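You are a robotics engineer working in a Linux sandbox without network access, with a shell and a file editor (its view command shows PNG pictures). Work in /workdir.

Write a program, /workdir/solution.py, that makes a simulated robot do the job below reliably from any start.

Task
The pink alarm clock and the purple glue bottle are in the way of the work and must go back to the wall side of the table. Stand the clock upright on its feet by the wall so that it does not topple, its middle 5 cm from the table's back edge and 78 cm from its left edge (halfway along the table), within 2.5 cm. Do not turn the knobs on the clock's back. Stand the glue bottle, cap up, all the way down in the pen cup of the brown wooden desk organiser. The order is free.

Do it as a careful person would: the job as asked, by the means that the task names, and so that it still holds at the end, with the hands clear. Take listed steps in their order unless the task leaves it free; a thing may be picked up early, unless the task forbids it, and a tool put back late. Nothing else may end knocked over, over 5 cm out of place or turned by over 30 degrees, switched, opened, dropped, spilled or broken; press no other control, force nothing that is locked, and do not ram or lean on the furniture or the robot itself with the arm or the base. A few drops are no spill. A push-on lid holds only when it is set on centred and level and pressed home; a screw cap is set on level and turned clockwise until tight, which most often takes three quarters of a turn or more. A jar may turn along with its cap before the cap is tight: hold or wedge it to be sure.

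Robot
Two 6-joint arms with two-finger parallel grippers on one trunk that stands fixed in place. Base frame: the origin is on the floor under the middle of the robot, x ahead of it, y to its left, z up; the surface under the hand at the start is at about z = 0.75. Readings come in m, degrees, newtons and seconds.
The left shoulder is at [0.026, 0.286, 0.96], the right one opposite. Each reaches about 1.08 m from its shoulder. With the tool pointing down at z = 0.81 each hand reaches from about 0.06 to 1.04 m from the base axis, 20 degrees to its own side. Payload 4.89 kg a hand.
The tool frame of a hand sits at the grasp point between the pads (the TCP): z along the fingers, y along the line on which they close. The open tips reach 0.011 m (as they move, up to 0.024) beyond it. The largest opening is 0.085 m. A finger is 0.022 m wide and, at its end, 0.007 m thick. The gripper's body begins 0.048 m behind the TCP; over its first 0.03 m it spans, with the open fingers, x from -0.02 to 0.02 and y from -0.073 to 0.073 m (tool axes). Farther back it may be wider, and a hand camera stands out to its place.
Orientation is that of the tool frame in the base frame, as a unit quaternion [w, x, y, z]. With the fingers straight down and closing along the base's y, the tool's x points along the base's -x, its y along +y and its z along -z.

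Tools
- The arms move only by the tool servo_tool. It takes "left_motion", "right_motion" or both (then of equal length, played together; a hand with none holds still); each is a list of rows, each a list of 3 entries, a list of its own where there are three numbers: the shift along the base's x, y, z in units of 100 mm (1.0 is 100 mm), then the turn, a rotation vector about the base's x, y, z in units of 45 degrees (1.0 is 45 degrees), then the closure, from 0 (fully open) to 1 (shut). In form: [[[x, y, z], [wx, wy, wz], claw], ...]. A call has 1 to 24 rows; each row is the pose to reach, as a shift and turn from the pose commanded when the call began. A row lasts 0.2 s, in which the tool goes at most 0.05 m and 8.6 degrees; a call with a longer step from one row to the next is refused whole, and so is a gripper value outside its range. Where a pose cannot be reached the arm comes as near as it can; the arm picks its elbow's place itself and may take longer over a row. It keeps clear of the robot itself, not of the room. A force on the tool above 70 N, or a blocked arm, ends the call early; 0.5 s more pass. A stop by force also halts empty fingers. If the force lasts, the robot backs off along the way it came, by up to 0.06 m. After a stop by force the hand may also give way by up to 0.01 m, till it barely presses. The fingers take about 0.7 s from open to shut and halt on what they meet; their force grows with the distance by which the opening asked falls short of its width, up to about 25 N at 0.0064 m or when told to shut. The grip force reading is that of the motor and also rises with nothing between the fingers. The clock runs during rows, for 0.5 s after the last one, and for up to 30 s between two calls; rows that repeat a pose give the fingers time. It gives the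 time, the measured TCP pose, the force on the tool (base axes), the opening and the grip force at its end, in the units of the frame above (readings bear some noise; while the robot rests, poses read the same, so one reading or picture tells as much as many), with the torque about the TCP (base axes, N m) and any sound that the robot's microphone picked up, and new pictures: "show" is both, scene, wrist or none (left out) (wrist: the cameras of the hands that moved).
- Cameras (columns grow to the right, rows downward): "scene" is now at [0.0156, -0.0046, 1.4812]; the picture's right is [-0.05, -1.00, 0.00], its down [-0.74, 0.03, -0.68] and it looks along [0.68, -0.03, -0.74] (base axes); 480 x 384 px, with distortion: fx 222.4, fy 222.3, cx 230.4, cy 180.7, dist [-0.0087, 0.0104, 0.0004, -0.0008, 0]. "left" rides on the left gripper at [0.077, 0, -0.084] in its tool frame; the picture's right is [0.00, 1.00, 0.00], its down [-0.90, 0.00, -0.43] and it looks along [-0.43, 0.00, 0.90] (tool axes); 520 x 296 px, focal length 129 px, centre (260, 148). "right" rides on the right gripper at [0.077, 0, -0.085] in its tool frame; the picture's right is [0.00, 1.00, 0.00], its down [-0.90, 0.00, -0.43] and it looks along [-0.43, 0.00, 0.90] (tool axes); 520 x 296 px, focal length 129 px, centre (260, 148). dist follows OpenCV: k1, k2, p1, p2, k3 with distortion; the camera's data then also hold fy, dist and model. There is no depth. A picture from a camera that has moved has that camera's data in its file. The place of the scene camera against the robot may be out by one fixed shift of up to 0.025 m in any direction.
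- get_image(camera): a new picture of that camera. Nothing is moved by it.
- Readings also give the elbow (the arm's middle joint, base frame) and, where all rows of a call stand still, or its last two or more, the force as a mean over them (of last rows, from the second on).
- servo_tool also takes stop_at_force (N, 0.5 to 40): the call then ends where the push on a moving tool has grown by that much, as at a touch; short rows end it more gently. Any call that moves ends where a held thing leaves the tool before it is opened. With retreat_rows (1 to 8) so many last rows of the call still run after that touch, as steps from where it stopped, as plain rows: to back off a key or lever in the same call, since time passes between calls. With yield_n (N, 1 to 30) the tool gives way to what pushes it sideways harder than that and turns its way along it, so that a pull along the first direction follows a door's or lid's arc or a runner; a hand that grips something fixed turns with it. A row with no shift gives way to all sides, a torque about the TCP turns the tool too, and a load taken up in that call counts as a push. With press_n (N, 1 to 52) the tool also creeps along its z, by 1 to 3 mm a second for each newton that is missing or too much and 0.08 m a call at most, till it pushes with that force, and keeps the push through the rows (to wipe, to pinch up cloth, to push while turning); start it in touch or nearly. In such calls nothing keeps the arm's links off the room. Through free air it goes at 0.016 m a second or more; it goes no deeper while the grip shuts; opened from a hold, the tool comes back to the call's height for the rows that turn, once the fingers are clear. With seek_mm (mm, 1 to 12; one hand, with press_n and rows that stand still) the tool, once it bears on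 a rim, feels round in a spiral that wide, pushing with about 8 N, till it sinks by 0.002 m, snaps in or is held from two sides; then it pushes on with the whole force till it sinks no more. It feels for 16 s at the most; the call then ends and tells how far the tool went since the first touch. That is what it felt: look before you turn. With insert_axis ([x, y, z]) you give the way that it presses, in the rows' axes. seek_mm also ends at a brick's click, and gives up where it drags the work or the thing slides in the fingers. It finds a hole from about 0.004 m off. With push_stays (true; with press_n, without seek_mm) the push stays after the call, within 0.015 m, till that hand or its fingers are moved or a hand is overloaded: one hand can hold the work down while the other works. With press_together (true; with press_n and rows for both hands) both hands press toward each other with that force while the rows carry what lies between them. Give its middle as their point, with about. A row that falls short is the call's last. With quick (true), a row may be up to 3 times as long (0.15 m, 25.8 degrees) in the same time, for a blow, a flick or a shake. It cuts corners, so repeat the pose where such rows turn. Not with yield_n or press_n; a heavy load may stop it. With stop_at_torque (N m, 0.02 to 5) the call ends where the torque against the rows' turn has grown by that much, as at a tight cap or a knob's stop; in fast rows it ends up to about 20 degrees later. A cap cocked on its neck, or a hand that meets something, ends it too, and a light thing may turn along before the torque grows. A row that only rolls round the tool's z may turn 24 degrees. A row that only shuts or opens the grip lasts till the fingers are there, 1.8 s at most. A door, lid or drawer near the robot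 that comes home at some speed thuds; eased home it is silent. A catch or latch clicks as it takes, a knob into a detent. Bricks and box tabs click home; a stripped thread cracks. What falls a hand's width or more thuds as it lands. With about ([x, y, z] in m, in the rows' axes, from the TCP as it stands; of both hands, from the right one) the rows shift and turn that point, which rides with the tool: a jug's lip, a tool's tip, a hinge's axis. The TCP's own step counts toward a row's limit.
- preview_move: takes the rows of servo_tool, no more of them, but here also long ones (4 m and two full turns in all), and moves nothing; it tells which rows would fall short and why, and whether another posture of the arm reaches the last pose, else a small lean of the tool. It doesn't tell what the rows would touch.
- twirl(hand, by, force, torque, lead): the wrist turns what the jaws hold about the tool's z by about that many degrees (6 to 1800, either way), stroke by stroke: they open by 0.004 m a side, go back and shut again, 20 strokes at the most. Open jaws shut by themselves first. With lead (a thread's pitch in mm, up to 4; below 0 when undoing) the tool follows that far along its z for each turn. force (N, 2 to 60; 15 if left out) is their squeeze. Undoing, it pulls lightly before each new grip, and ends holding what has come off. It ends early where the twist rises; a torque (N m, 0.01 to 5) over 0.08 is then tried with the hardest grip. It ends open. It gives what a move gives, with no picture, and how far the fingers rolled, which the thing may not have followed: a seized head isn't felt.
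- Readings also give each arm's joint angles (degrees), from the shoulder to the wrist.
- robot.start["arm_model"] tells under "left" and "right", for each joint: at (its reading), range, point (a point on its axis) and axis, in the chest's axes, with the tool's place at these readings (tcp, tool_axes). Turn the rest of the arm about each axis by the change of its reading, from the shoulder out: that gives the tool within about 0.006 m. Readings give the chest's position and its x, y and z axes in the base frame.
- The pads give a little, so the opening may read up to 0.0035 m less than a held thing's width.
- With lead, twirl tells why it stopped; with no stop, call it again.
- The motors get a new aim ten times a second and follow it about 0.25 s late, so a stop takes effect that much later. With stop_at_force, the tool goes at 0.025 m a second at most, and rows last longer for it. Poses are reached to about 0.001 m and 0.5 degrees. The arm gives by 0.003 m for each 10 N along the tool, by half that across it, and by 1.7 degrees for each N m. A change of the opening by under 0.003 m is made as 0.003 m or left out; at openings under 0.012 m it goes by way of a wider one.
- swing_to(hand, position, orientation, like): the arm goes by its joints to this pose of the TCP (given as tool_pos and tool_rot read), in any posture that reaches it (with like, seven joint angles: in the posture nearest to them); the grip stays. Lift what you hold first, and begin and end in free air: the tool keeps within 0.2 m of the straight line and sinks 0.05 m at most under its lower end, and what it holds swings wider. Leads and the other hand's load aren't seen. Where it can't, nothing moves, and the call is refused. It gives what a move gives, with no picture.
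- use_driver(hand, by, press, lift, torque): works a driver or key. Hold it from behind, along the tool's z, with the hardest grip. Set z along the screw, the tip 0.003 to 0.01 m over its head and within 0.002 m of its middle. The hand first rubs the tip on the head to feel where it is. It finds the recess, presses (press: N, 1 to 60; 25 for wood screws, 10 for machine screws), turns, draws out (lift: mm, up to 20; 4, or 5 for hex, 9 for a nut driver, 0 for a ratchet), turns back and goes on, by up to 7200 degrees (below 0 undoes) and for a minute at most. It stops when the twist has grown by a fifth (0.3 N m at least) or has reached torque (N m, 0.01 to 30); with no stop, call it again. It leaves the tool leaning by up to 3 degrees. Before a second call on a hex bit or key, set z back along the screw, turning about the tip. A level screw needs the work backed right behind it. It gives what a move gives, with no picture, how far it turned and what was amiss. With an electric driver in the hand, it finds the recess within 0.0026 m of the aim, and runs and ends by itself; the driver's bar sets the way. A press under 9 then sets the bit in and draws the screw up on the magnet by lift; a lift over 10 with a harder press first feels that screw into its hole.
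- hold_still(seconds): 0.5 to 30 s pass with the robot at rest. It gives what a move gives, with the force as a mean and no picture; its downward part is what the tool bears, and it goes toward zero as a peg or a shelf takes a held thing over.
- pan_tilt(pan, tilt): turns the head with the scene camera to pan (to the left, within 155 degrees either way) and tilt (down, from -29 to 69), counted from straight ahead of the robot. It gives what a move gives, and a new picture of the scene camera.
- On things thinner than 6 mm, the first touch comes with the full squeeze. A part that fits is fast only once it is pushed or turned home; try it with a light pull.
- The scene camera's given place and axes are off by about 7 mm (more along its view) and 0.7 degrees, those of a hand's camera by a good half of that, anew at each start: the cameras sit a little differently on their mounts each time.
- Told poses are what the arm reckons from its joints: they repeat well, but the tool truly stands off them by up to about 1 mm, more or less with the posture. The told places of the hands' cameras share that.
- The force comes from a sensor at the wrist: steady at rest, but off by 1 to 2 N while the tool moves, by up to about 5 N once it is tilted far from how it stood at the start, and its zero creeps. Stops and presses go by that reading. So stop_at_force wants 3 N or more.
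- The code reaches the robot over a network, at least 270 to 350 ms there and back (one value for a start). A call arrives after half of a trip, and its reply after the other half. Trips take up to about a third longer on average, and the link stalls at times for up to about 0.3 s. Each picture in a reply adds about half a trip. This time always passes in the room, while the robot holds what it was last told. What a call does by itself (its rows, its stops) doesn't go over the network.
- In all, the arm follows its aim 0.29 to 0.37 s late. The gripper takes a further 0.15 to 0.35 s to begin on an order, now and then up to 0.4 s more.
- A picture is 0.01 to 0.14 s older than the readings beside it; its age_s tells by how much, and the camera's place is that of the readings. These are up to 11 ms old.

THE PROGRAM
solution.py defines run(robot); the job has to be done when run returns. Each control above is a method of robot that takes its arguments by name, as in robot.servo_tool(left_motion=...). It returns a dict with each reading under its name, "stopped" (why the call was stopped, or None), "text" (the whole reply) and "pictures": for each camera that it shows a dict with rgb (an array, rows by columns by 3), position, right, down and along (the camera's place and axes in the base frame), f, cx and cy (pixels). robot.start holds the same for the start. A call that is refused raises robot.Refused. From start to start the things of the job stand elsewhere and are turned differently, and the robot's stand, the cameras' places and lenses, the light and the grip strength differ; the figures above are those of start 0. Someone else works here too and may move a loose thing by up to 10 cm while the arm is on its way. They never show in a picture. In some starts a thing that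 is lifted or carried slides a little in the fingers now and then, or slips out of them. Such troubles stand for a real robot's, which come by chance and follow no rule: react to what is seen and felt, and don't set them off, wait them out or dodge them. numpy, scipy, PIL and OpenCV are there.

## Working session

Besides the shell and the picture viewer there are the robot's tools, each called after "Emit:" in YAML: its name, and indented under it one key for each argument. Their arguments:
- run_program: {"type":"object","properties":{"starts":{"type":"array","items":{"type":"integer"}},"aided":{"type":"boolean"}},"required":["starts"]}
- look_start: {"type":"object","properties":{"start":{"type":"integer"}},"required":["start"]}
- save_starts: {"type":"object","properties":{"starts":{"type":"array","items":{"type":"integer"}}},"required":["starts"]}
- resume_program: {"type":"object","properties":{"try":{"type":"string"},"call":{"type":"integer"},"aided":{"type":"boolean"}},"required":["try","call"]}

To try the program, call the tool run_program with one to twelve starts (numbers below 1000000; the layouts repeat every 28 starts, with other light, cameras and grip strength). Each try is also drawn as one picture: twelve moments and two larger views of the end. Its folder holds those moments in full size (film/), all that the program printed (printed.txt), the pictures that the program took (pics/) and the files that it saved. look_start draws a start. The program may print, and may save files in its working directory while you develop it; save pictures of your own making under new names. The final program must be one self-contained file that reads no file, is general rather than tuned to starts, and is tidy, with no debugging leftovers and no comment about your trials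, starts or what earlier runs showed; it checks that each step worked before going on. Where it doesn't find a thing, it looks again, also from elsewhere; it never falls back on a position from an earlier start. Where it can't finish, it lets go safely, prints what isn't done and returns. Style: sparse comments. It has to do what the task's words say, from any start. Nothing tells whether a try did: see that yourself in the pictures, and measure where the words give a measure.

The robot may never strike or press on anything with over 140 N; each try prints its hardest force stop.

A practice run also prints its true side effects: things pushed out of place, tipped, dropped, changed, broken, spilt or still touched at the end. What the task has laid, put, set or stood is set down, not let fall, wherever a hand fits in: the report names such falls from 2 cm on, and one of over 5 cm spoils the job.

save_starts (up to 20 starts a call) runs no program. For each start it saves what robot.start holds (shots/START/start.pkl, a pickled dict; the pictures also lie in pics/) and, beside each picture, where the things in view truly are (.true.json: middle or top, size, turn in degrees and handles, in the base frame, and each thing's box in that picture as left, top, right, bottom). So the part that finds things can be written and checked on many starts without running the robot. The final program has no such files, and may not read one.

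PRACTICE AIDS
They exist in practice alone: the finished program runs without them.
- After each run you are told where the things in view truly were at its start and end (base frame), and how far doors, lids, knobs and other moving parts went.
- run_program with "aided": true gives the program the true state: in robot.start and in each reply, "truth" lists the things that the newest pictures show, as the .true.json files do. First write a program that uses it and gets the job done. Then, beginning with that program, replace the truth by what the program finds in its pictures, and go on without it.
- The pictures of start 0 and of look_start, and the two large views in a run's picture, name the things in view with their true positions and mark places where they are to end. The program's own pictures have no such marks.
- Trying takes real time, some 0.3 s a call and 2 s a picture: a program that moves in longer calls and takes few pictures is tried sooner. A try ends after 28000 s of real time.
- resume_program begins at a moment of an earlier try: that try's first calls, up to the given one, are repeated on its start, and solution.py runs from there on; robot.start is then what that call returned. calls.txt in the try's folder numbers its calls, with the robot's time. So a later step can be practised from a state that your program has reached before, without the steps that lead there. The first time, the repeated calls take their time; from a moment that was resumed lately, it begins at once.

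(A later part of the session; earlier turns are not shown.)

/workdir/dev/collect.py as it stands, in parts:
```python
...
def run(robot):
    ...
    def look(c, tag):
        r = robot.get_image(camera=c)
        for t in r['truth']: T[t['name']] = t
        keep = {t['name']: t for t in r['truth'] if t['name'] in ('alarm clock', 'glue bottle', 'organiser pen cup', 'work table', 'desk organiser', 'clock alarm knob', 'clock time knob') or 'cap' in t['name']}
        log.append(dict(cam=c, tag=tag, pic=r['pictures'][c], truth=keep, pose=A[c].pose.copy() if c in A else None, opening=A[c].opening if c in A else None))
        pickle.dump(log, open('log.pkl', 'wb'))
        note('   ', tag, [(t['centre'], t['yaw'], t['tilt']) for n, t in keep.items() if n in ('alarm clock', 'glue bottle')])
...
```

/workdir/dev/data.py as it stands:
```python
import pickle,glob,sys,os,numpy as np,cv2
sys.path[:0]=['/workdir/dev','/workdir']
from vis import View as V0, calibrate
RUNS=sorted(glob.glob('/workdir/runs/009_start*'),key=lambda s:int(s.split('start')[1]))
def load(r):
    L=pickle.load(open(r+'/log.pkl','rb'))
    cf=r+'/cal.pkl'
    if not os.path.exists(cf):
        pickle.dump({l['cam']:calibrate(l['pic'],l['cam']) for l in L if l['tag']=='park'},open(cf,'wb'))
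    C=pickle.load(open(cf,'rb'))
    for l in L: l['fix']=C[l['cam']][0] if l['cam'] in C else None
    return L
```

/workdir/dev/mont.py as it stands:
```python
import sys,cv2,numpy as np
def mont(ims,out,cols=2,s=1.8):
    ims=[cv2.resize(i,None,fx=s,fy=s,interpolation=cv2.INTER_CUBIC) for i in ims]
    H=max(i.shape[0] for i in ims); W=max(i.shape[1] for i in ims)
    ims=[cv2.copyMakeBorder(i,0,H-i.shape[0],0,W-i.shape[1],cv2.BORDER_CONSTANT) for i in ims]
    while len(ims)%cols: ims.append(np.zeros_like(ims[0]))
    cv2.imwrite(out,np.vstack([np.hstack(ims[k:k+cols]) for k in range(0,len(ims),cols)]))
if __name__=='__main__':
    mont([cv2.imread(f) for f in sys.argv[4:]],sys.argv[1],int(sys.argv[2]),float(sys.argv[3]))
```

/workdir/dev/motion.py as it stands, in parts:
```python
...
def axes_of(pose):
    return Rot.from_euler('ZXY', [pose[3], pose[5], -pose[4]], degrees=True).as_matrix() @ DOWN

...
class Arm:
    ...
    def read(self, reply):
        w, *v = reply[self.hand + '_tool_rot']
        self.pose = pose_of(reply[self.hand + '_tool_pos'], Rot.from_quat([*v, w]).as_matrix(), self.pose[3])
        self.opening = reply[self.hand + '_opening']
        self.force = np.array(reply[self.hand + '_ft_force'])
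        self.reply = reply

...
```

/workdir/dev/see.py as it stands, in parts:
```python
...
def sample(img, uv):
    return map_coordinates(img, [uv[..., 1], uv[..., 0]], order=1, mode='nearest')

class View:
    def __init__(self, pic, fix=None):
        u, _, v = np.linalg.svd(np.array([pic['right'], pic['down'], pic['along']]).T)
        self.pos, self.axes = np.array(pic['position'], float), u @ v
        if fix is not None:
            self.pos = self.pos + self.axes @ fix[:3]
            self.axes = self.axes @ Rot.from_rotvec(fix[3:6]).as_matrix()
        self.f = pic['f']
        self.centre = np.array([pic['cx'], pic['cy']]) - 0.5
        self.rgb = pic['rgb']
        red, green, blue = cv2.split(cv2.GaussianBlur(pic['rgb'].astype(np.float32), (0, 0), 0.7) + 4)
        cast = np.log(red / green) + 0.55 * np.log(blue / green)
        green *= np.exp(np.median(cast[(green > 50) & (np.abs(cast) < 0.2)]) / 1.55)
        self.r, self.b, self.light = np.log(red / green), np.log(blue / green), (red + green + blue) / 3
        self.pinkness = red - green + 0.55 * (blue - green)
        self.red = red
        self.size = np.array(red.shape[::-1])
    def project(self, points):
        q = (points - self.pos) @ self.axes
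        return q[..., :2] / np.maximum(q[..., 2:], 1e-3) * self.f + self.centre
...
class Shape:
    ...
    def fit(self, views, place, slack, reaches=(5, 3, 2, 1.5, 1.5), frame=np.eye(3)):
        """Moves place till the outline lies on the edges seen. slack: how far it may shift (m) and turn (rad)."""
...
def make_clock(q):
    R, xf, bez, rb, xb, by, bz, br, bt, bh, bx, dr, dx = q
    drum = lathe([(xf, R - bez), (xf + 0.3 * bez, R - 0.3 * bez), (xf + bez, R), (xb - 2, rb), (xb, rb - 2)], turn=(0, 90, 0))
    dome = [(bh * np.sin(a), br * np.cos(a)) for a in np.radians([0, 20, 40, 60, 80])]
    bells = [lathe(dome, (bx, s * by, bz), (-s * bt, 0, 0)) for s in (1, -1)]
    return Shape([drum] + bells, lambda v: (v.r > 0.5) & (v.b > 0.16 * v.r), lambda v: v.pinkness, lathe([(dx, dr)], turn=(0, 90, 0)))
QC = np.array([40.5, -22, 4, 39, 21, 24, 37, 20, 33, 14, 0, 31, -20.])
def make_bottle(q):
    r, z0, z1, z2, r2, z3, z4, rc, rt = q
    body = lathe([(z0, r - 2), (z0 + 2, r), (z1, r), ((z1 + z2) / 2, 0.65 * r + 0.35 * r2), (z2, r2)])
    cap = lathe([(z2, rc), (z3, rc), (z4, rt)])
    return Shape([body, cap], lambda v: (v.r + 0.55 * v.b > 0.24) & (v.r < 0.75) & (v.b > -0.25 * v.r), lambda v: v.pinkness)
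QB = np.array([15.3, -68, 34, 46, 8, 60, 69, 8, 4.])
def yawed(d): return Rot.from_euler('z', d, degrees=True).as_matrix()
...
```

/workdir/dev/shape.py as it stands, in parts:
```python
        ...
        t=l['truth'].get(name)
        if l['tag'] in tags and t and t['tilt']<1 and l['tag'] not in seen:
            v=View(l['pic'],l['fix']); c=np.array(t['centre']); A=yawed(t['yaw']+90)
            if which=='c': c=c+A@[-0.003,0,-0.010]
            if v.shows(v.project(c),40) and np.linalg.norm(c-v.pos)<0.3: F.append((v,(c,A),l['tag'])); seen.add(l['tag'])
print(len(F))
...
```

View /tmp/a.png

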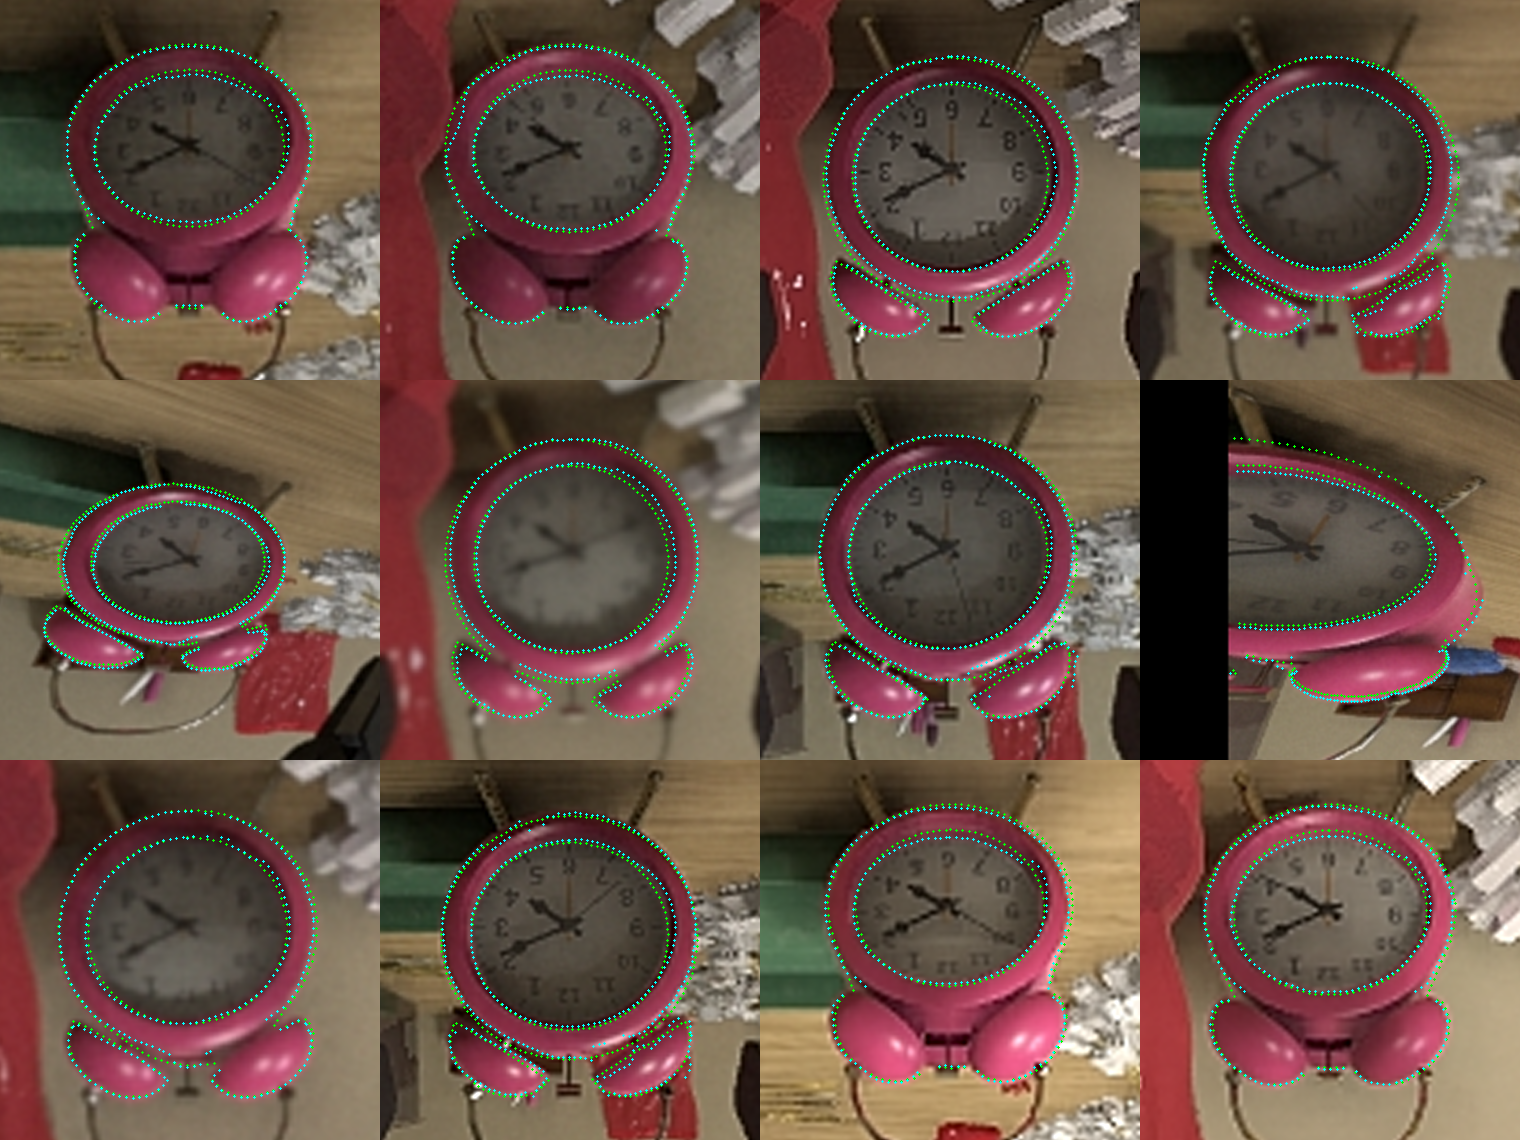

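```bash
cd /workdir; sed -i 's/^QC = .*/QC = np.array([40.7,-24,3,37.5,21,23.2,35.9,18.5,31,13.6,-1.1,31.3,-21.2])/' dev/see.py; time python3 dev/shape.py b
```

```text
30
[ 14.8  -67.13  33.25  46.28   8.12  60.3   70.79   7.36   5.14] 0.523675483411757
[ 14.7  -66.58  33.14  46.35   8.06  60.46  71.39   7.26   5.43] 0.4901565208965519
[ 14.69 -66.37  33.07  46.29   8.06  60.65  71.85   7.26   5.38] 0.4618249983996006
[ 14.69 -66.26  33.05  46.41   7.97  60.63  72.15   7.27   5.3 ] 0.46114561455954517
real	0m4.981s
user	0m5.049s
sys	0m0.120s
```

View /tmp/a.png

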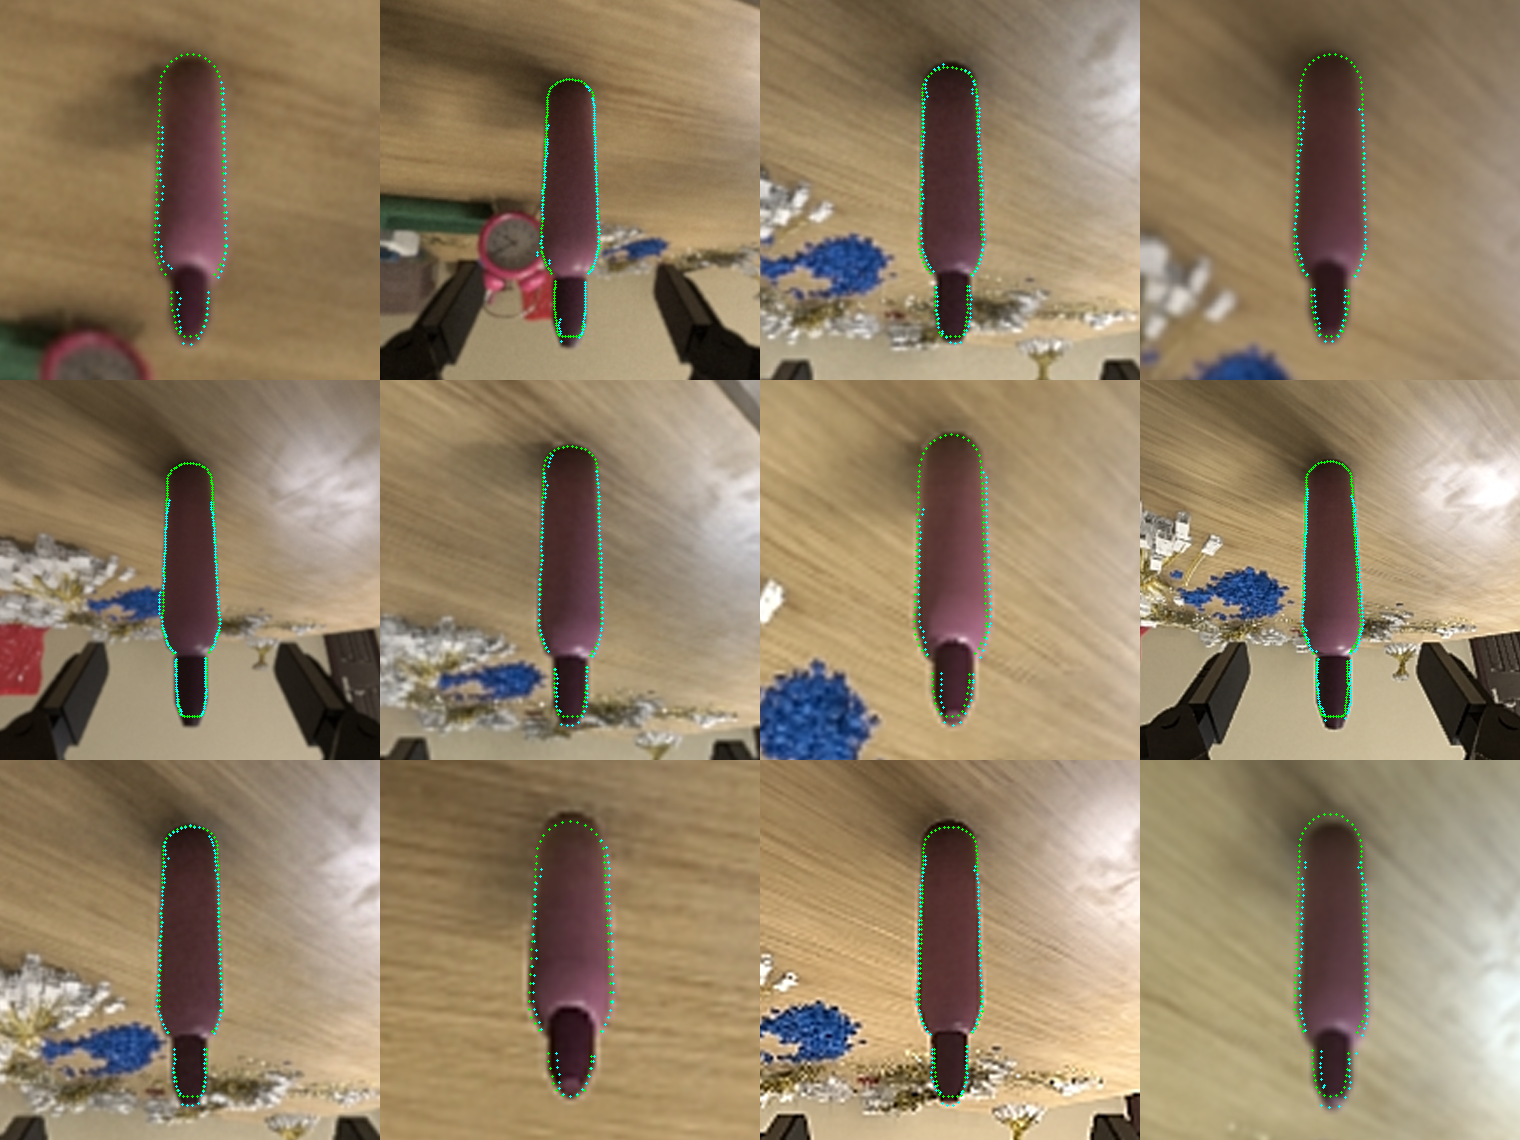

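```bash
cd /workdir; python3 - <<'E'
s=open('dev/see.py').read()
s=s.replace("lambda v: (v.r + 0.55 * v.b > 0.24) & (v.r < 0.75) & (v.b > -0.25 * v.r), lambda v: v.pinkness)","lambda v: (v.r + 0.55 * v.b > 0.2) & (v.r < 0.8), lambda v: v.pinkness - 0.7 * v.green)")
s=s.replace("self.red = red","self.red, self.green = red, green")
s=s.replace("QB = np.array([15.3, -68, 34, 46, 8, 60, 69, 8, 4.])","QB = np.array([15, -68, 33, 46, 8, 61, 74, 7.5, 4.])")
open('dev/see.py','w').write(s)
E
python3 dev/shape.py b; python3 - <<'E'
import pickle
L=pickle.load(open('/workdir/runs/009_start9/log.pkl','rb'))
for l in L:
    if l['tag'] in('b_pre','b_cuplook'): print({k:v for k,v in l['truth'].items() if 'cap' in k or 'organ' in k})
E
```

```text
30
[ 14.78 -67.64  32.44  46.67   8.21  62.21  75.32   7.72   4.53] 0.40858424815830574
[ 14.75 -67.53  32.01  46.61   8.46  62.88  75.75   7.76   4.38] 0.3928259131694958
[ 14.74 -67.54  32.03  46.59   8.53  63.13  75.93   7.76   4.26] 0.3893425245736032
[ 14.73 -67.54  32.03  46.58   8.55  63.28  76.02   7.76   4.2 ] 0.38876890961960353
{'organiser pen cup': {'name': 'organiser pen cup', 'top': [0.966, -0.134, 0.754], 'size': [0.044, 0.048], 'yaw': -90.0}, 'glue bottle cap': {'name': 'glue bottle cap', 'centre': [0.365, 0.145, 0.88], 'size': [0.017, 0.017, 0.031], 'yaw': 1.0, 'tilt': 0, 'foot_top_z': [0.864, 0.895]}}
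{'organiser pen cup': {'name': 'organiser pen cup', 'top': [0.966, -0.134, 0.754], 'size': [0.044, 0.048], 'yaw': -90.0}, 'glue bottle cap': {'name': 'glue bottle cap', 'centre': [0.918, -0.189, 1.045], 'size': [0.017, 0.017, 0.031], 'yaw': -35.0, 'tilt': 1, 'foot_top_z': [1.029, 1.06]}, 'desk organiser': {'name': 'desk organiser', 'centre': [0.966, -0.181, 0.796], 'size': [0.15, 0.06, 0.092], 'yaw': -90.0, 'tilt': 0, 'foot_top_z': [0.75, 0.842]}}
```

View /tmp/a.png

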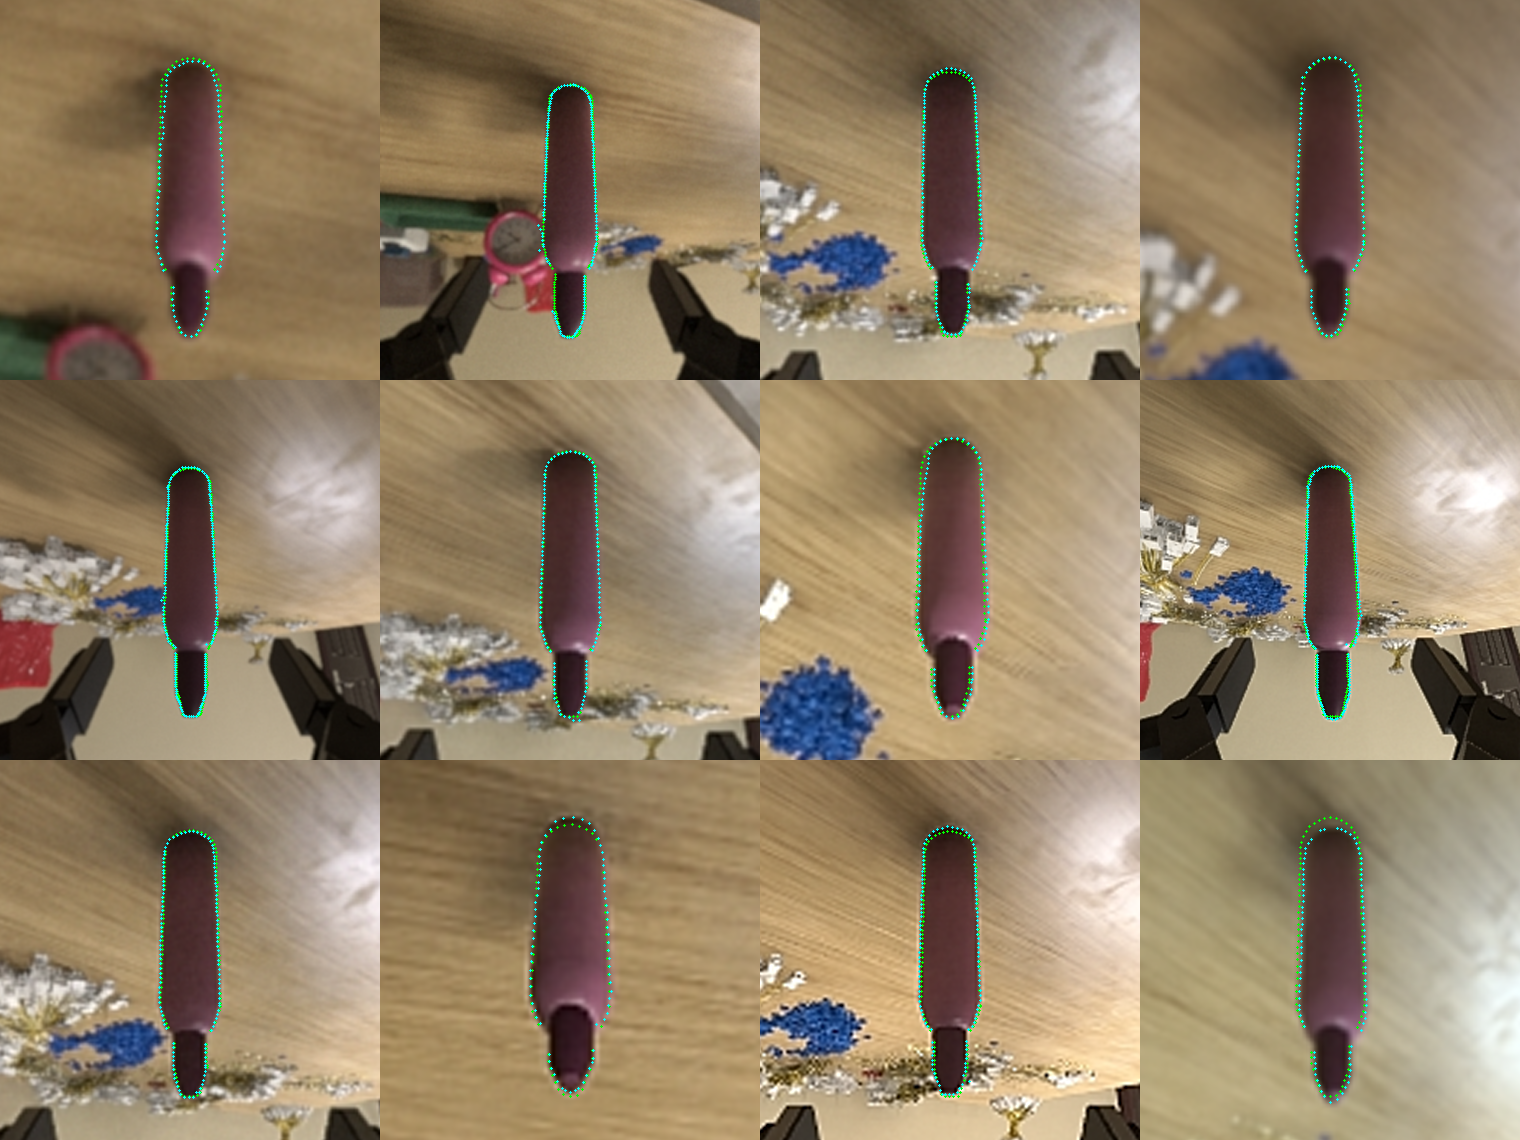

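```bash
cd /workdir; python3 - <<'E'
s=open('dev/see.py').read()
s=s.replace("QB = np.array([15, -68, 33, 46, 8, 61, 74, 7.5, 4.])","""QB = np.array([14.75,-67.6,32,46.6,8.5,63.3,76,7.8,4.2])
def make_org(q):
    x0, x1, y0, y1, z0, z1 = q
    box = np.array([[x, y, z] for x in (x0, x1) for y in (y0, y1) for z in (z0, z1)]) / 1000
    return Shape([box], lambda v: (v.r > 0.25) & (v.b < -0.7 * v.r) & (v.green < 75), lambda v: -v.red)
QO = np.array([-28, 28, -74.5, 74.5, -46, 46.])""")
open('dev/see.py','w').write(s)
s=open('dev/shape.py').read()
s=s.replace("'b':(","'o':('organiser pen cup',make_org,QO,('b_cuplook','b_back','b_check','b_down')),'b':(")
s=s.replace("and t['tilt']<1","and t.get('tilt',0)<1").replace("c=np.array(t['centre']);","c=np.array(t['centre']) if which!='o' else np.array(t['top'])+[0,-0.0465,0.042];").replace("<0.3:","<0.35:").replace("v.project(c),40","v.project(c),15")
open('dev/shape.py','w').write(s)
E
python3 dev/shape.py o
```

```text
36
[-28.09  29.51 -74.67  73.75 -46.49  46.55] 0.7800510634776205
[-28.36  29.94 -74.74  73.5  -46.21  46.62] 0.7055370495456407
[-28.54  30.11 -74.83  73.42 -45.99  46.59] 0.6568635086343588
[-28.87  30.12 -74.82  73.35 -45.46  46.6 ] 0.6421222766860476
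```

View /tmp/a.png

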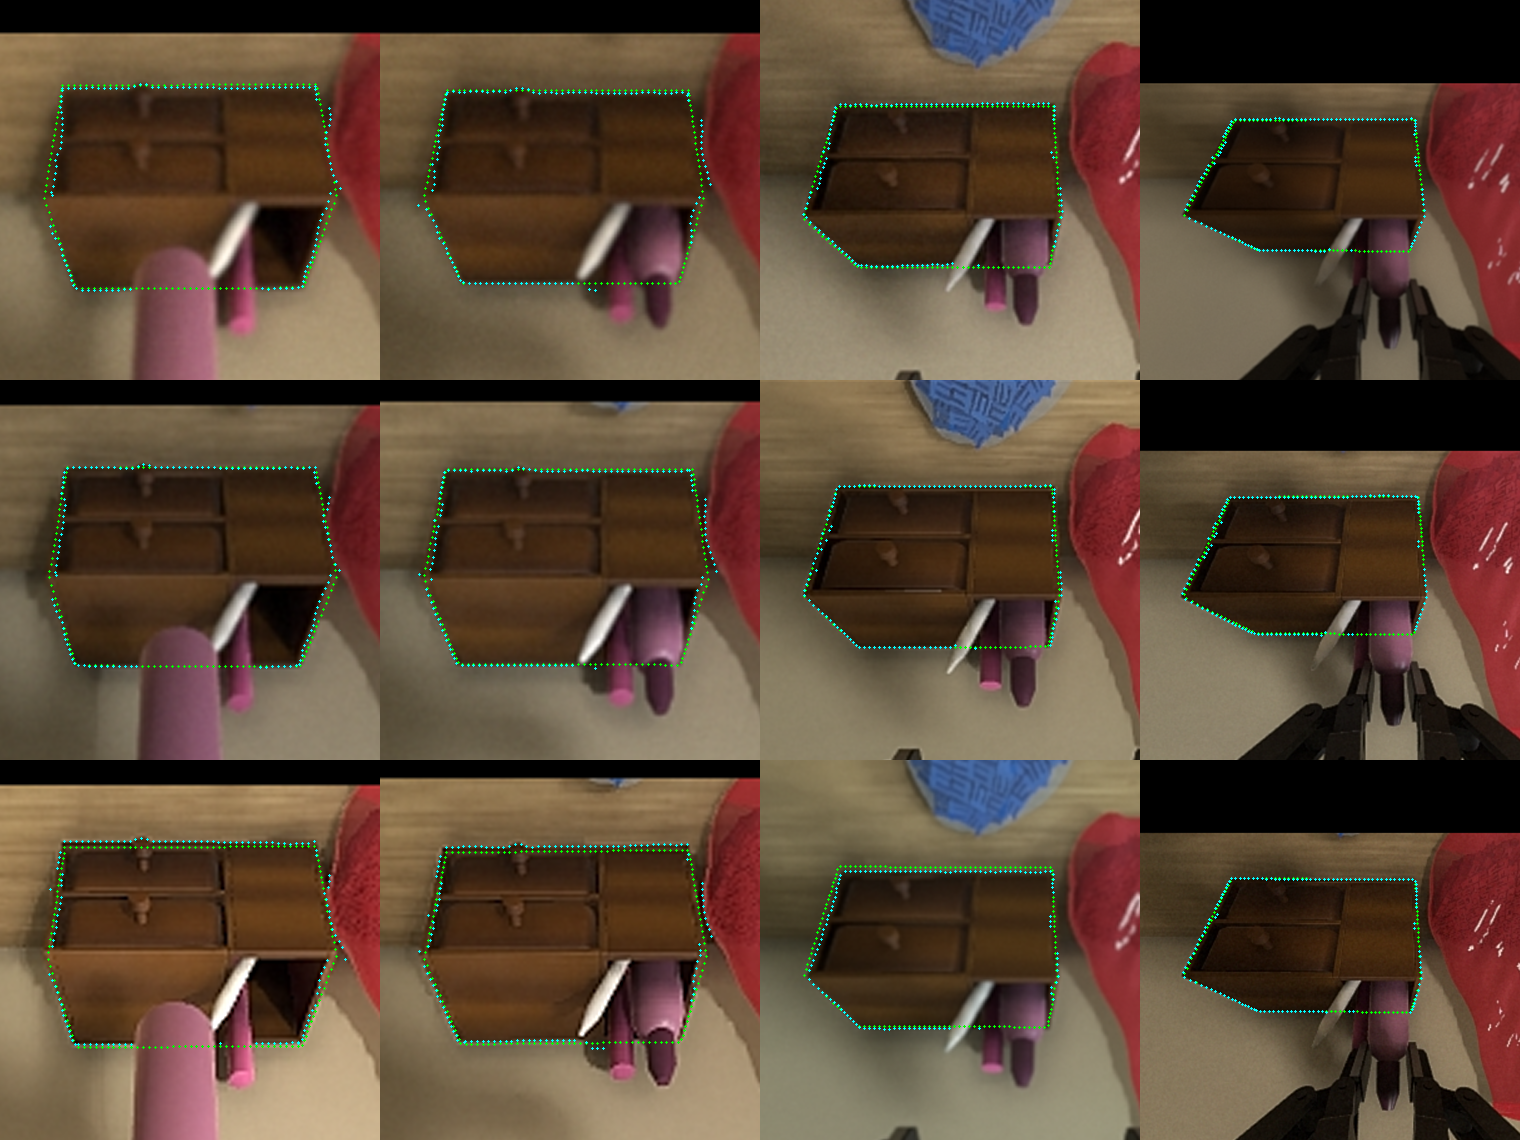

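```bash
cd /workdir; sed -i 's/^QO = .*/QO = np.array([-28.5,30,-74.8,73.6,-46,46.5])/' dev/see.py; cat > dev/err.py <<'E'
exec(open('/workdir/dev/data.py').read())
from see import *
import time
np.set_printoptions(precision=1,suppress=True,linewidth=200)
rng=np.random.default_rng(0)
C,B,O=make_clock(QC),make_bottle(QB),make_org(QO)
O2=make_org(QO); O2.contrast=lambda v:-v.light
O3=make_org(QO); O3.contrast=lambda v:-30*np.log(v.light)
def tru(l,name):
    t=l['truth'].get(name)
    if not t: return None
    A=yawed(t['yaw']+90)
    if name=='alarm clock': return np.array(t['centre'])+A@[-0.003,0,-0.010],A
    if name=='glue bottle': return np.array(t['centre'])+[0,0,.0003],np.eye(3)
    return np.array(t['top'])+[0,-0.0465,0.042],A
D=[load(r) for r in RUNS]
ON=[.01,.01,.0005,.003,.003,.15]
for name,S,tags in (('alarm clock',C,['c_hover','c_pre','c_hover+c_pre','c_back','c_check','scene']),('glue bottle',B,['b_hover','b_pre','b_hover+b_pre','b_at','scene']),('organiser pen cup',O,['b_cuplook','b_above','b_check','scene']),('organiser pen cup',O2,['b_cuplook','b_above','b_check']),('organiser pen cup',O3,['b_cuplook','b_above','b_check'])):
    for tag in tags:
        E=[];Q=[];t0=time.time()
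        for L in D:
            ls=[[l for l in L if l['tag']==t][:1] for t in tag.split('+')]
            if not all(ls): continue
            ls=[l[0] for l in ls]; p=tru(ls[0],name)
            if p is None: continue
            g=(p[0]+np.r_[rng.uniform(-.005,.005,2),0],yawed(rng.uniform(-6,6))@p[1])
            (c,A),q=S.fit([View(l['pic'],l['fix']) for l in ls],g,ON)
            E.append(np.r_[(c-p[0])*1000,Rot.from_matrix(A@p[1].T).as_rotvec(degrees=True)[2] if S is not B else 0]);Q.append(q)
        E=np.array(E); print(name[:6],tag.ljust(14),len(E),'mean',E.mean(0),'sd',E.std(0),'max',np.abs(E).max(0),'q %.2f %.2f'%(min(Q),np.median(Q)),'t %.2f'%((time.time()-t0)/len(E)))
E
python3 dev/err.py
```

```text
alarm  c_hover        10 mean [ 1.  -0.4 -0.4 -0.1] sd [0.8 0.5 0.2 0.4] max [2.7 1.1 0.8 1.1] q 0.84 0.87 t 0.02
alarm  c_pre          10 mean [ 0.2 -0.2 -0.1  0.3] sd [0.8 0.5 0.4 0.6] max [1.7 1.1 0.9 1.1] q 0.69 0.72 t 0.02
alarm  c_hover+c_pre  10 mean [ 0.6 -0.3 -0.3  0. ] sd [0.7 0.5 0.4 0.4] max [1.8 0.9 0.9 1. ] q 0.74 0.79 t 0.04
alarm  c_back         9 mean [-0.8  0.3 -0.4 -0.7] sd [0.8 0.8 0.2 1.1] max [2.4 1.5 0.9 2.4] q 0.66 0.81 t 0.02
alarm  c_check        9 mean [ 0.5  0.4 -0.5  0.2] sd [1.1 0.7 0.1 0.3] max [2.1 1.6 0.6 0.7] q 0.76 0.91 t 0.02
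alarm  scene          10 mean [ 9.3 -3.6  0.   0.6] sd [7.5 7.5 0.  1.1] max [22.3 14.5  0.1  2.2] q 0.38 0.43 t 0.01
glue b b_hover        10 mean [ 0.   0.1 -0.1  0. ] sd [1.4 1.4 0.1 0. ] max [2.6 3.5 0.2 0. ] q 0.98 1.00 t 0.01
glue b b_pre          9 mean [-0.1 -0.1 -0.1  0. ] sd [1.1 1.2 0.2 0. ] max [1.9 2.7 0.3 0. ] q 0.97 1.00 t 0.01
glue b b_hover+b_pre  9 mean [ 0.2  0.1 -0.2  0. ] sd [1.2 1.3 0.2 0. ] max [2.2 3.2 0.4 0. ] q 0.97 1.00 t 0.02
glue b b_at           9 mean [-0.3 -0.4 -0.1  0. ] sd [0.8 0.7 0.4 0. ] max [1.4 1.9 0.7 0. ] q 0.85 0.98 t 0.01
glue b scene          10 mean [7.7 0.3 0.  0. ] sd [6.9 8.8 0.  0. ] max [21.9 16.9  0.   0. ] q 0.79 1.00 t 0.01
organi b_cuplook      9 mean [ 0.  -0.5 -0.1 -0. ] sd [1.6 0.7 0.1 0.2] max [3.4 1.3 0.3 0.4] q 0.61 0.66 t 0.01
organi b_above        9 mean [ 0.2 -0.9 -0.1 -0.1] sd [1.4 0.6 0.2 0.3] max [3.1 2.2 0.5 0.5] q 0.63 0.69 t 0.01
organi b_check        9 mean [ 0.2 -0.1  0.1 -0.2] sd [1.7 1.1 0.1 0.1] max [3.9 2.1 0.3 0.5] q 0.57 0.61 t 0.01
organi scene          10 mean [18.9 -7.6  0.1  1.4] sd [11.   9.7  0.   0.8] max [35.6 15.9  0.2  2.8] q 0.76 0.84 t 0.01
organi b_cuplook      9 mean [-0.  -0.6 -0.1 -0. ] sd [1.6 0.7 0.1 0.2] max [3.3 1.3 0.4 0.4] q 0.65 0.67 t 0.01
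organi b_above        9 mean [-0.  -0.5  0.1 -0.1] sd [1.3 0.6 0.1 0.1] max [2.4 1.6 0.3 0.3] q 0.71 0.75 t 0.01
organi b_check        9 mean [ 0.2 -0.6  0.  -0.2] sd [1.7 0.8 0.1 0.1] max [3.9 1.4 0.2 0.4] q 0.64 0.66 t 0.01
organi b_cuplook      9 mean [ 0.3 -0.3 -0.2 -0.1] sd [1.7 0.7 0.1 0.2] max [3.7 1.1 0.4 0.6] q 0.50 0.62 t 0.01
organi b_above        9 mean [-0.  -0.9 -0.2 -0. ] sd [1.3 1.  0.1 0.2] max [2.2 2.7 0.4 0.3] q 0.57 0.66 t 0.01
organi b_check        9 mean [ 0.6  0.2 -0.1 -0.3] sd [1.8 1.1 0.1 0.1] max [4.3 2.1 0.2 0.5] q 0.57 0.63 t 0.01
```

```bash
cd /workdir; cat > dev/err2.py <<'E'
exec(open('/workdir/dev/err.py').read().split("ON=")[0])
import importlib.util
exec(open('/workdir/dev/motion.py').read())
for zs in (.0005,.001,.002,.005):
  for tag in ('b_cuplook','b_above','b_cuplook+b_above'):
    E=[]
    for L in D:
        ls=[[l for l in L if l['tag']==t][-1:] for t in tag.split('+')]
        if not all(ls): continue
        ls=[l[0] for l in ls]; p=tru(ls[0],'organiser pen cup')
        (c,A),q=O2.fit([View(l['pic'],l['fix']) for l in ls],p,[.01,.01,zs,.003,.003,.15]); E.append((c-p[0])*1000)
    E=np.array(E); print(zs,tag,E.mean(0),E.std(0),E[:,0])
for L in D:
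  for tag in ('b_lift','b_cuplook','b_above','b_mouth'):
    ls=[l for l in L if l['tag']==tag][-1:]
    if not ls: continue
    l=ls[0]; v=View(l['pic'],l['fix']); t=l['truth']['glue bottle']; cap=l['truth'].get('glue bottle cap')
    Ax=axes_of(l['pose']); g=l['pose'][:3]+0.008*Ax[:,2]-[0,0,0.0477]
    (c,A),q=B.fit([v],(g,np.eye(3)),[.005,.005,.005,.06,.06,.001])
    d=np.array(cap['centre'])-t['centre']; d/=np.linalg.norm(d)
    bt=np.array(t['centre'])-0.068*d; be=c-0.068*A[:,2]
    print(tag.ljust(10),'q %.2f'%q,'true slide',(t['centre']-g)*1000,t['tilt'],'est',(c-g)*1000,np.degrees(A[:2,2]),'bottom err',(be-bt)*1000,' naive',(g-[0,0,.068]-bt)*1000)
E
python3 dev/err2.py
```

```text
0.0005 b_cuplook [-0.  -0.6 -0.1] [1.6 0.7 0.1] [ 1.2 -1.5 -0.9  0.  -1.   0.8 -2.5  3.3  0.5]
0.0005 b_above [-0.  -0.5  0.1] [1.3 0.6 0.2] [ 0.5 -1.6 -0.6  0.2 -0.5  1.2 -2.1  2.5  0.2]
0.0005 b_cuplook+b_above [-0.  -0.5  0. ] [1.5 0.6 0.2] [ 1.  -1.5 -0.9 -0.  -1.   0.7 -2.3  3.2  0.5]
0.001 b_cuplook [ 0.1 -0.6 -0.2] [1.6 0.7 0.4] [ 1.3 -1.3 -0.7  0.  -1.1  0.8 -2.5  3.4  0.5]
0.001 b_above [-0.1 -0.5  0.3] [1.5 0.6 0.6] [ 0.5 -1.6 -0.5 -0.1 -1.1  0.5 -2.3  3.3 -0.1]
0.001 b_cuplook+b_above [-0.1 -0.5  0.1] [1.6 0.6 0.5] [ 1.1 -1.4 -0.8 -0.1 -1.2  0.5 -2.4  3.2  0.4]
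0.002 b_cuplook [ 0.1 -0.6 -0.4] [1.6 0.7 0.6] [ 1.4 -1.  -0.5  0.1 -1.2  0.8 -2.4  3.4  0.5]
0.002 b_above [-0.2 -0.4  0.4] [1.8 0.7 1.1] [ 0.5 -1.6 -0.4 -0.2 -1.5  0.  -2.4  4.1 -0.3]
0.002 b_cuplook+b_above [-0.1 -0.5  0.1] [1.6 0.6 0.6] [ 1.2 -1.3 -0.7 -0.1 -1.4  0.4 -2.4  3.3  0.4]
0.005 b_cuplook [ 0.2 -0.6 -0.4] [1.6 0.7 0.7] [ 1.5 -0.9 -0.4  0.1 -1.3  0.8 -2.4  3.5  0.5]
0.005 b_above [-0.1 -0.4  0.3] [2.1 0.7 1.5] [ 0.5 -1.6 -0.4 -0.3 -1.6 -0.1 -2.5  5.2 -0.3]
0.005 b_cuplook+b_above [-0.1 -0.5  0.1] [1.6 0.6 0.6] [ 1.2 -1.3 -0.7 -0.1 -1.4  0.3 -2.4  3.3  0.4]
b_lift     q 0.79 true slide [-0.3 -0.3  0.3] 0 est [ 0.5  0.3 -1. ] [-0.2  0.2] bottom err [ 1.   1.5 -1.3]  naive [ 0.3  1.4 -0.3]
b_cuplook  q 0.83 true slide [ 0.6  0.5 -0.4] 1 est [ 0.3  0.1 -0.7] [-1.9  0.6] bottom err [ 0.8 -1.1 -0.3]  naive [-1.7 -0.5  0.4]
b_above    q 0.90 true slide [0.2 0.2 0.5] 0 est [-0.2  0.2 -0.2] [-0.4 -0.1] bottom err [ 0.1  0.2 -0.7]  naive [-0.2 -0.2 -0.5]
b_mouth    q 0.69 true slide [-0.1  0.2  0.2] 0 est [-1.   0.3 -0.6] [ 2.5 -0.2] bottom err [-3.9  0.2 -0.7]  naive [ 0.1 -0.2 -0.2]
b_lift     q 0.96 true slide [ 0.2 -1.8  0.4] 1 est [-1.1 -1.6 -1.6] [-0.8  0.5] bottom err [-0.4  0.7 -2. ]  naive [-0.2  2.9 -0.4]
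b_cuplook  q 0.88 true slide [-0.1 -1.1  0.5] 1 est [-1.8 -0.2 -1.5] [-1.9  0.7] bottom err [ 0.6  1.1 -2. ]  naive [ 0.1  2.2 -0.5]
b_above    q 0.89 true slide [-0.9 -1.3  0.2] 1 est [-1.4 -0.7 -1.2] [-0.1  1. ] bottom err [-0.5  0.5 -1.5]  naive [ 0.9  2.4 -0.3]
b_mouth    q 0.75 true slide [-1.2 -1.   0.5] 1 est [-0.7 -0.4 -1.2] [-1.8  0.4] bottom err [ 3.8  0.1 -1.6]  naive [ 2.3  1.  -0.5]
b_lift     q 0.94 true slide [-0.1  0.6  1. ] 0 est [ 0.1 -0.1 -0.2] [-0.4  0.1] bottom err [ 0.7 -0.7 -1.1]  naive [ 0.1 -0.6 -1. ]
b_cuplook  q 0.83 true slide [0.8 0.4 0.5] 1 est [ 0.2 -0.2 -0.8] [-1.5  0.7] bottom err [ 0.1 -1.4 -1.4]  naive [-1.9 -0.4 -0.5]
b_above    q 0.86 true slide [ 0.4 -0.7  1. ] 1 est [ 0.2 -0.3 -0.2] [-0.1  0.4] bottom err [-0.1  1.1 -1.2]  naive [-0.4  1.8 -1. ]
b_mouth    q 0.68 true slide [-0.  -0.  -0.2] 1 est [-1.5 -0.2 -0.2] [3.  0.4] bottom err [-5.   0.4  0.1]  naive [0.  1.1 0.2]
b_lift     q 0.94 true slide [0.2 0.3 1. ] 0 est [0.2 0.  1. ] [-0.8 -0.3] bottom err [ 1.   1.3 -0.1]  naive [-0.2  0.8 -1.1]
b_cuplook  q 0.89 true slide [-0.2  0.3 -0.7] 1 est [-1.3  0.2 -0.8] [-3.2  0.4] bottom err [1.6 0.6 0. ]  naive [-0.9  0.8  0.7]
b_above    q 0.89 true slide [-0.4  0.  -0.8] 1 est [-0.4 -0.2 -1.2] [-1.4  0.1] bottom err [ 1.7 -0.3 -0.4]  naive [ 0.4 -0.   0.8]
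b_mouth    q 0.77 true slide [ 0.6  0.  -0.4] 1 est [ 1.5  0.1 -0.6] [-3.1 -0.2] bottom err [ 3.4  0.3 -0.1]  naive [-1.7 -0.   0.4]
b_lift     q 0.96 true slide [ 0.4 -1.   0.5] 1 est [-1.9 -2.2 -0.2] [-1.2  0. ] bottom err [-2.1 -1.2 -0.7]  naive [-1.5  1.  -0.5]
b_cuplook  q 0.89 true slide [ 0.1 -1.6 -0.1] 1 est [-1.4 -1.  -0.4] [-3.3  0.9] bottom err [ 2.4  0.7 -0.2]  naive [-0.1  2.7  0.1]
b_above    q 0.88 true slide [-1.1 -1.1  0.3] 1 est [-2.4 -0.6  0.3] [-0.5  0.6] bottom err [ 0.3  0.9 -0. ]  naive [ 2.2  2.2 -0.3]
b_mouth    q 0.74 true slide [-0.5 -0.8  0.6] 0 est [-0.7 -0.1  0.1] [-2.1  0.1] bottom err [ 2.3  0.5 -0.4]  naive [ 0.5  0.8 -0.6]
b_lift     q 0.96 true slide [-1.   0.3 -1.6] 1 est [-1.5 -0.9 -1.3] [-0.3 -1.2] bottom err [ 1.  -0.8  0.3]  naive [ 2.1 -1.4  1.5]
b_cuplook  q 0.81 true slide [-2.4 -1.5 -2.8] 2 est [-4.2 -1.5 -2.8] [-0.1  2. ] bottom err [-1.6 -0.1  0. ]  naive [2.4 3.7 2.8]
b_above    q 0.90 true slide [-1.5 -0.9 -3.2] 2 est [-2.3 -0.9 -3.5] [-2.3  1.3] bottom err [-0.4  0.7 -0.3]  naive [-0.8  3.2  3.2]
b_mouth    q 0.82 true slide [-2.  -1.  -3.3] 2 est [-0.5 -1.1 -3.5] [-3.3  1.5] bottom err [ 4.3  0.4 -0.1]  naive [0.8 3.2 3.3]
b_lift     q 0.98 true slide [-0.1 -0.2  0.6] 0 est [-2.1 -2.1 -1.1] [-1.5 -0.9] bottom err [-0.2 -0.9 -1.6]  naive [ 0.1  0.2 -0.6]
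b_cuplook  q 0.89 true slide [ 0.1  0.3 -0. ] 1 est [-2.8 -0.7 -1.2] [-3.2  0.7] bottom err [ 0.9 -1.9 -1. ]  naive [-0.1 -0.3  0. ]
b_above    q 0.93 true slide [ 0.  -0.2  0.5] 1 est [-1.9 -0.5 -0.7] [-0.8  0.4] bottom err [-1.   0.3 -1.1]  naive [-0.   1.3 -0.5]
b_mouth    q 0.88 true slide [-0.4 -0.4  0.7] 1 est [-0.5 -0.6 -1.1] [-2.   0.1] bottom err [ 2.3  0.8 -1.9]  naive [ 0.4  1.5 -0.8]
b_lift     q 0.97 true slide [ 0.8 -0.2  0.4] 0 est [ 0.7  1.1 -0.4] [-0.7 -1.1] bottom err [ 0.8  2.6 -0.7]  naive [-0.8  0.2 -0.4]
b_cuplook  q 0.82 true slide [-0.3  0.2 -0.3] 0 est [ 0.6  0.5 -0.4] [-2.4 -0.1] bottom err [ 3.7  0.4 -0. ]  naive [ 0.3 -0.2  0.3]
b_above    q 0.86 true slide [ 0.6 -0.6 -0.2] 0 est [ 1.6  0.3 -0.7] [-1.  -0.3] bottom err [ 2.1  1.2 -0.5]  naive [-0.6  0.6  0.2]
b_mouth    q 0.66 true slide [ 0.8 -0.7  0.2] 0 est [ 0.5  0.5 -0.3] [ 1.4 -0.6] bottom err [-3.   1.9 -0.5]  naive [-2.   0.7 -0.2]
b_lift     q 0.96 true slide [-0.2 -0.   0. ] 1 est [-0.6 -0.9 -1. ] [-2.1 -0.5] bottom err [ 2.1 -0.2 -1. ]  naive [ 0.2  0.  -0. ]
b_cuplook  q 0.91 true slide [0.3 0.7 0.2] 0 est [-0.7 -0.2 -0.6] [-3.   0.6] bottom err [ 2.5 -1.5 -0.7]  naive [-0.3 -0.7 -0.2]
b_above    q 0.89 true slide [ 0.5  0.3 -0.1] 1 est [ 0.   0.2 -0.7] [-1.2  0.3] bottom err [ 1.  -0.4 -0.6]  naive [-0.5 -0.3  0.1]
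b_mouth    q 0.85 true slide [-0.2 -0.3 -0.6] 0 est [ 0.9  0.  -0.6] [-2.6 -0. ] bottom err [4.2 1.4 0.1]  naive [0.2 1.4 0.6]
```

```bash
cd /workdir; cat > /tmp/s.py <<'E'
exec(open('/workdir/dev/data.py').read())
from see import *
import matplotlib; matplotlib.use('Agg'); import matplotlib.pyplot as plt
fig,ax=plt.subplots(3,3,figsize=(15,10))
for r in RUNS:
    L=load(r); l=[l for l in L if l['tag']=='corner'][0]
    tx,ty,_=l['truth']['work table']['centre']
    v=View(l['pic'],l['fix'])
    d=np.arange(-.06,.06,.001)
    for j,(X,Y,axis) in enumerate(((tx+.3985+d,ty+np.arange(.52,.6,.002),1),(tx+.3985+d,ty+np.arange(-.02,.02,.002),1),(tx+np.arange(0,.1,.002),ty+.78+d,0))):
        P=np.stack([*np.meshgrid(X,Y,indexing='ij'),np.full((len(X),len(Y)),.75)],-1); uv=v.project(P)
        for i,f in enumerate((v.r,v.b,v.light)): ax[i,j].plot(d,sample(f,uv).mean(axis)); ax[i,j].grid(True)
plt.tight_layout(); plt.savefig('/tmp/a.png',dpi=80)
E
python3 /tmp/s.py
```

```text
Traceback (most recent call last):
  File "/tmp/s.py", line 3, in <module>
    import matplotlib; matplotlib.use('Agg'); import matplotlib.pyplot as plt
    ^^^^^^^^^^^^^^^^^
ModuleNotFoundError: No module named 'matplotlib'
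```

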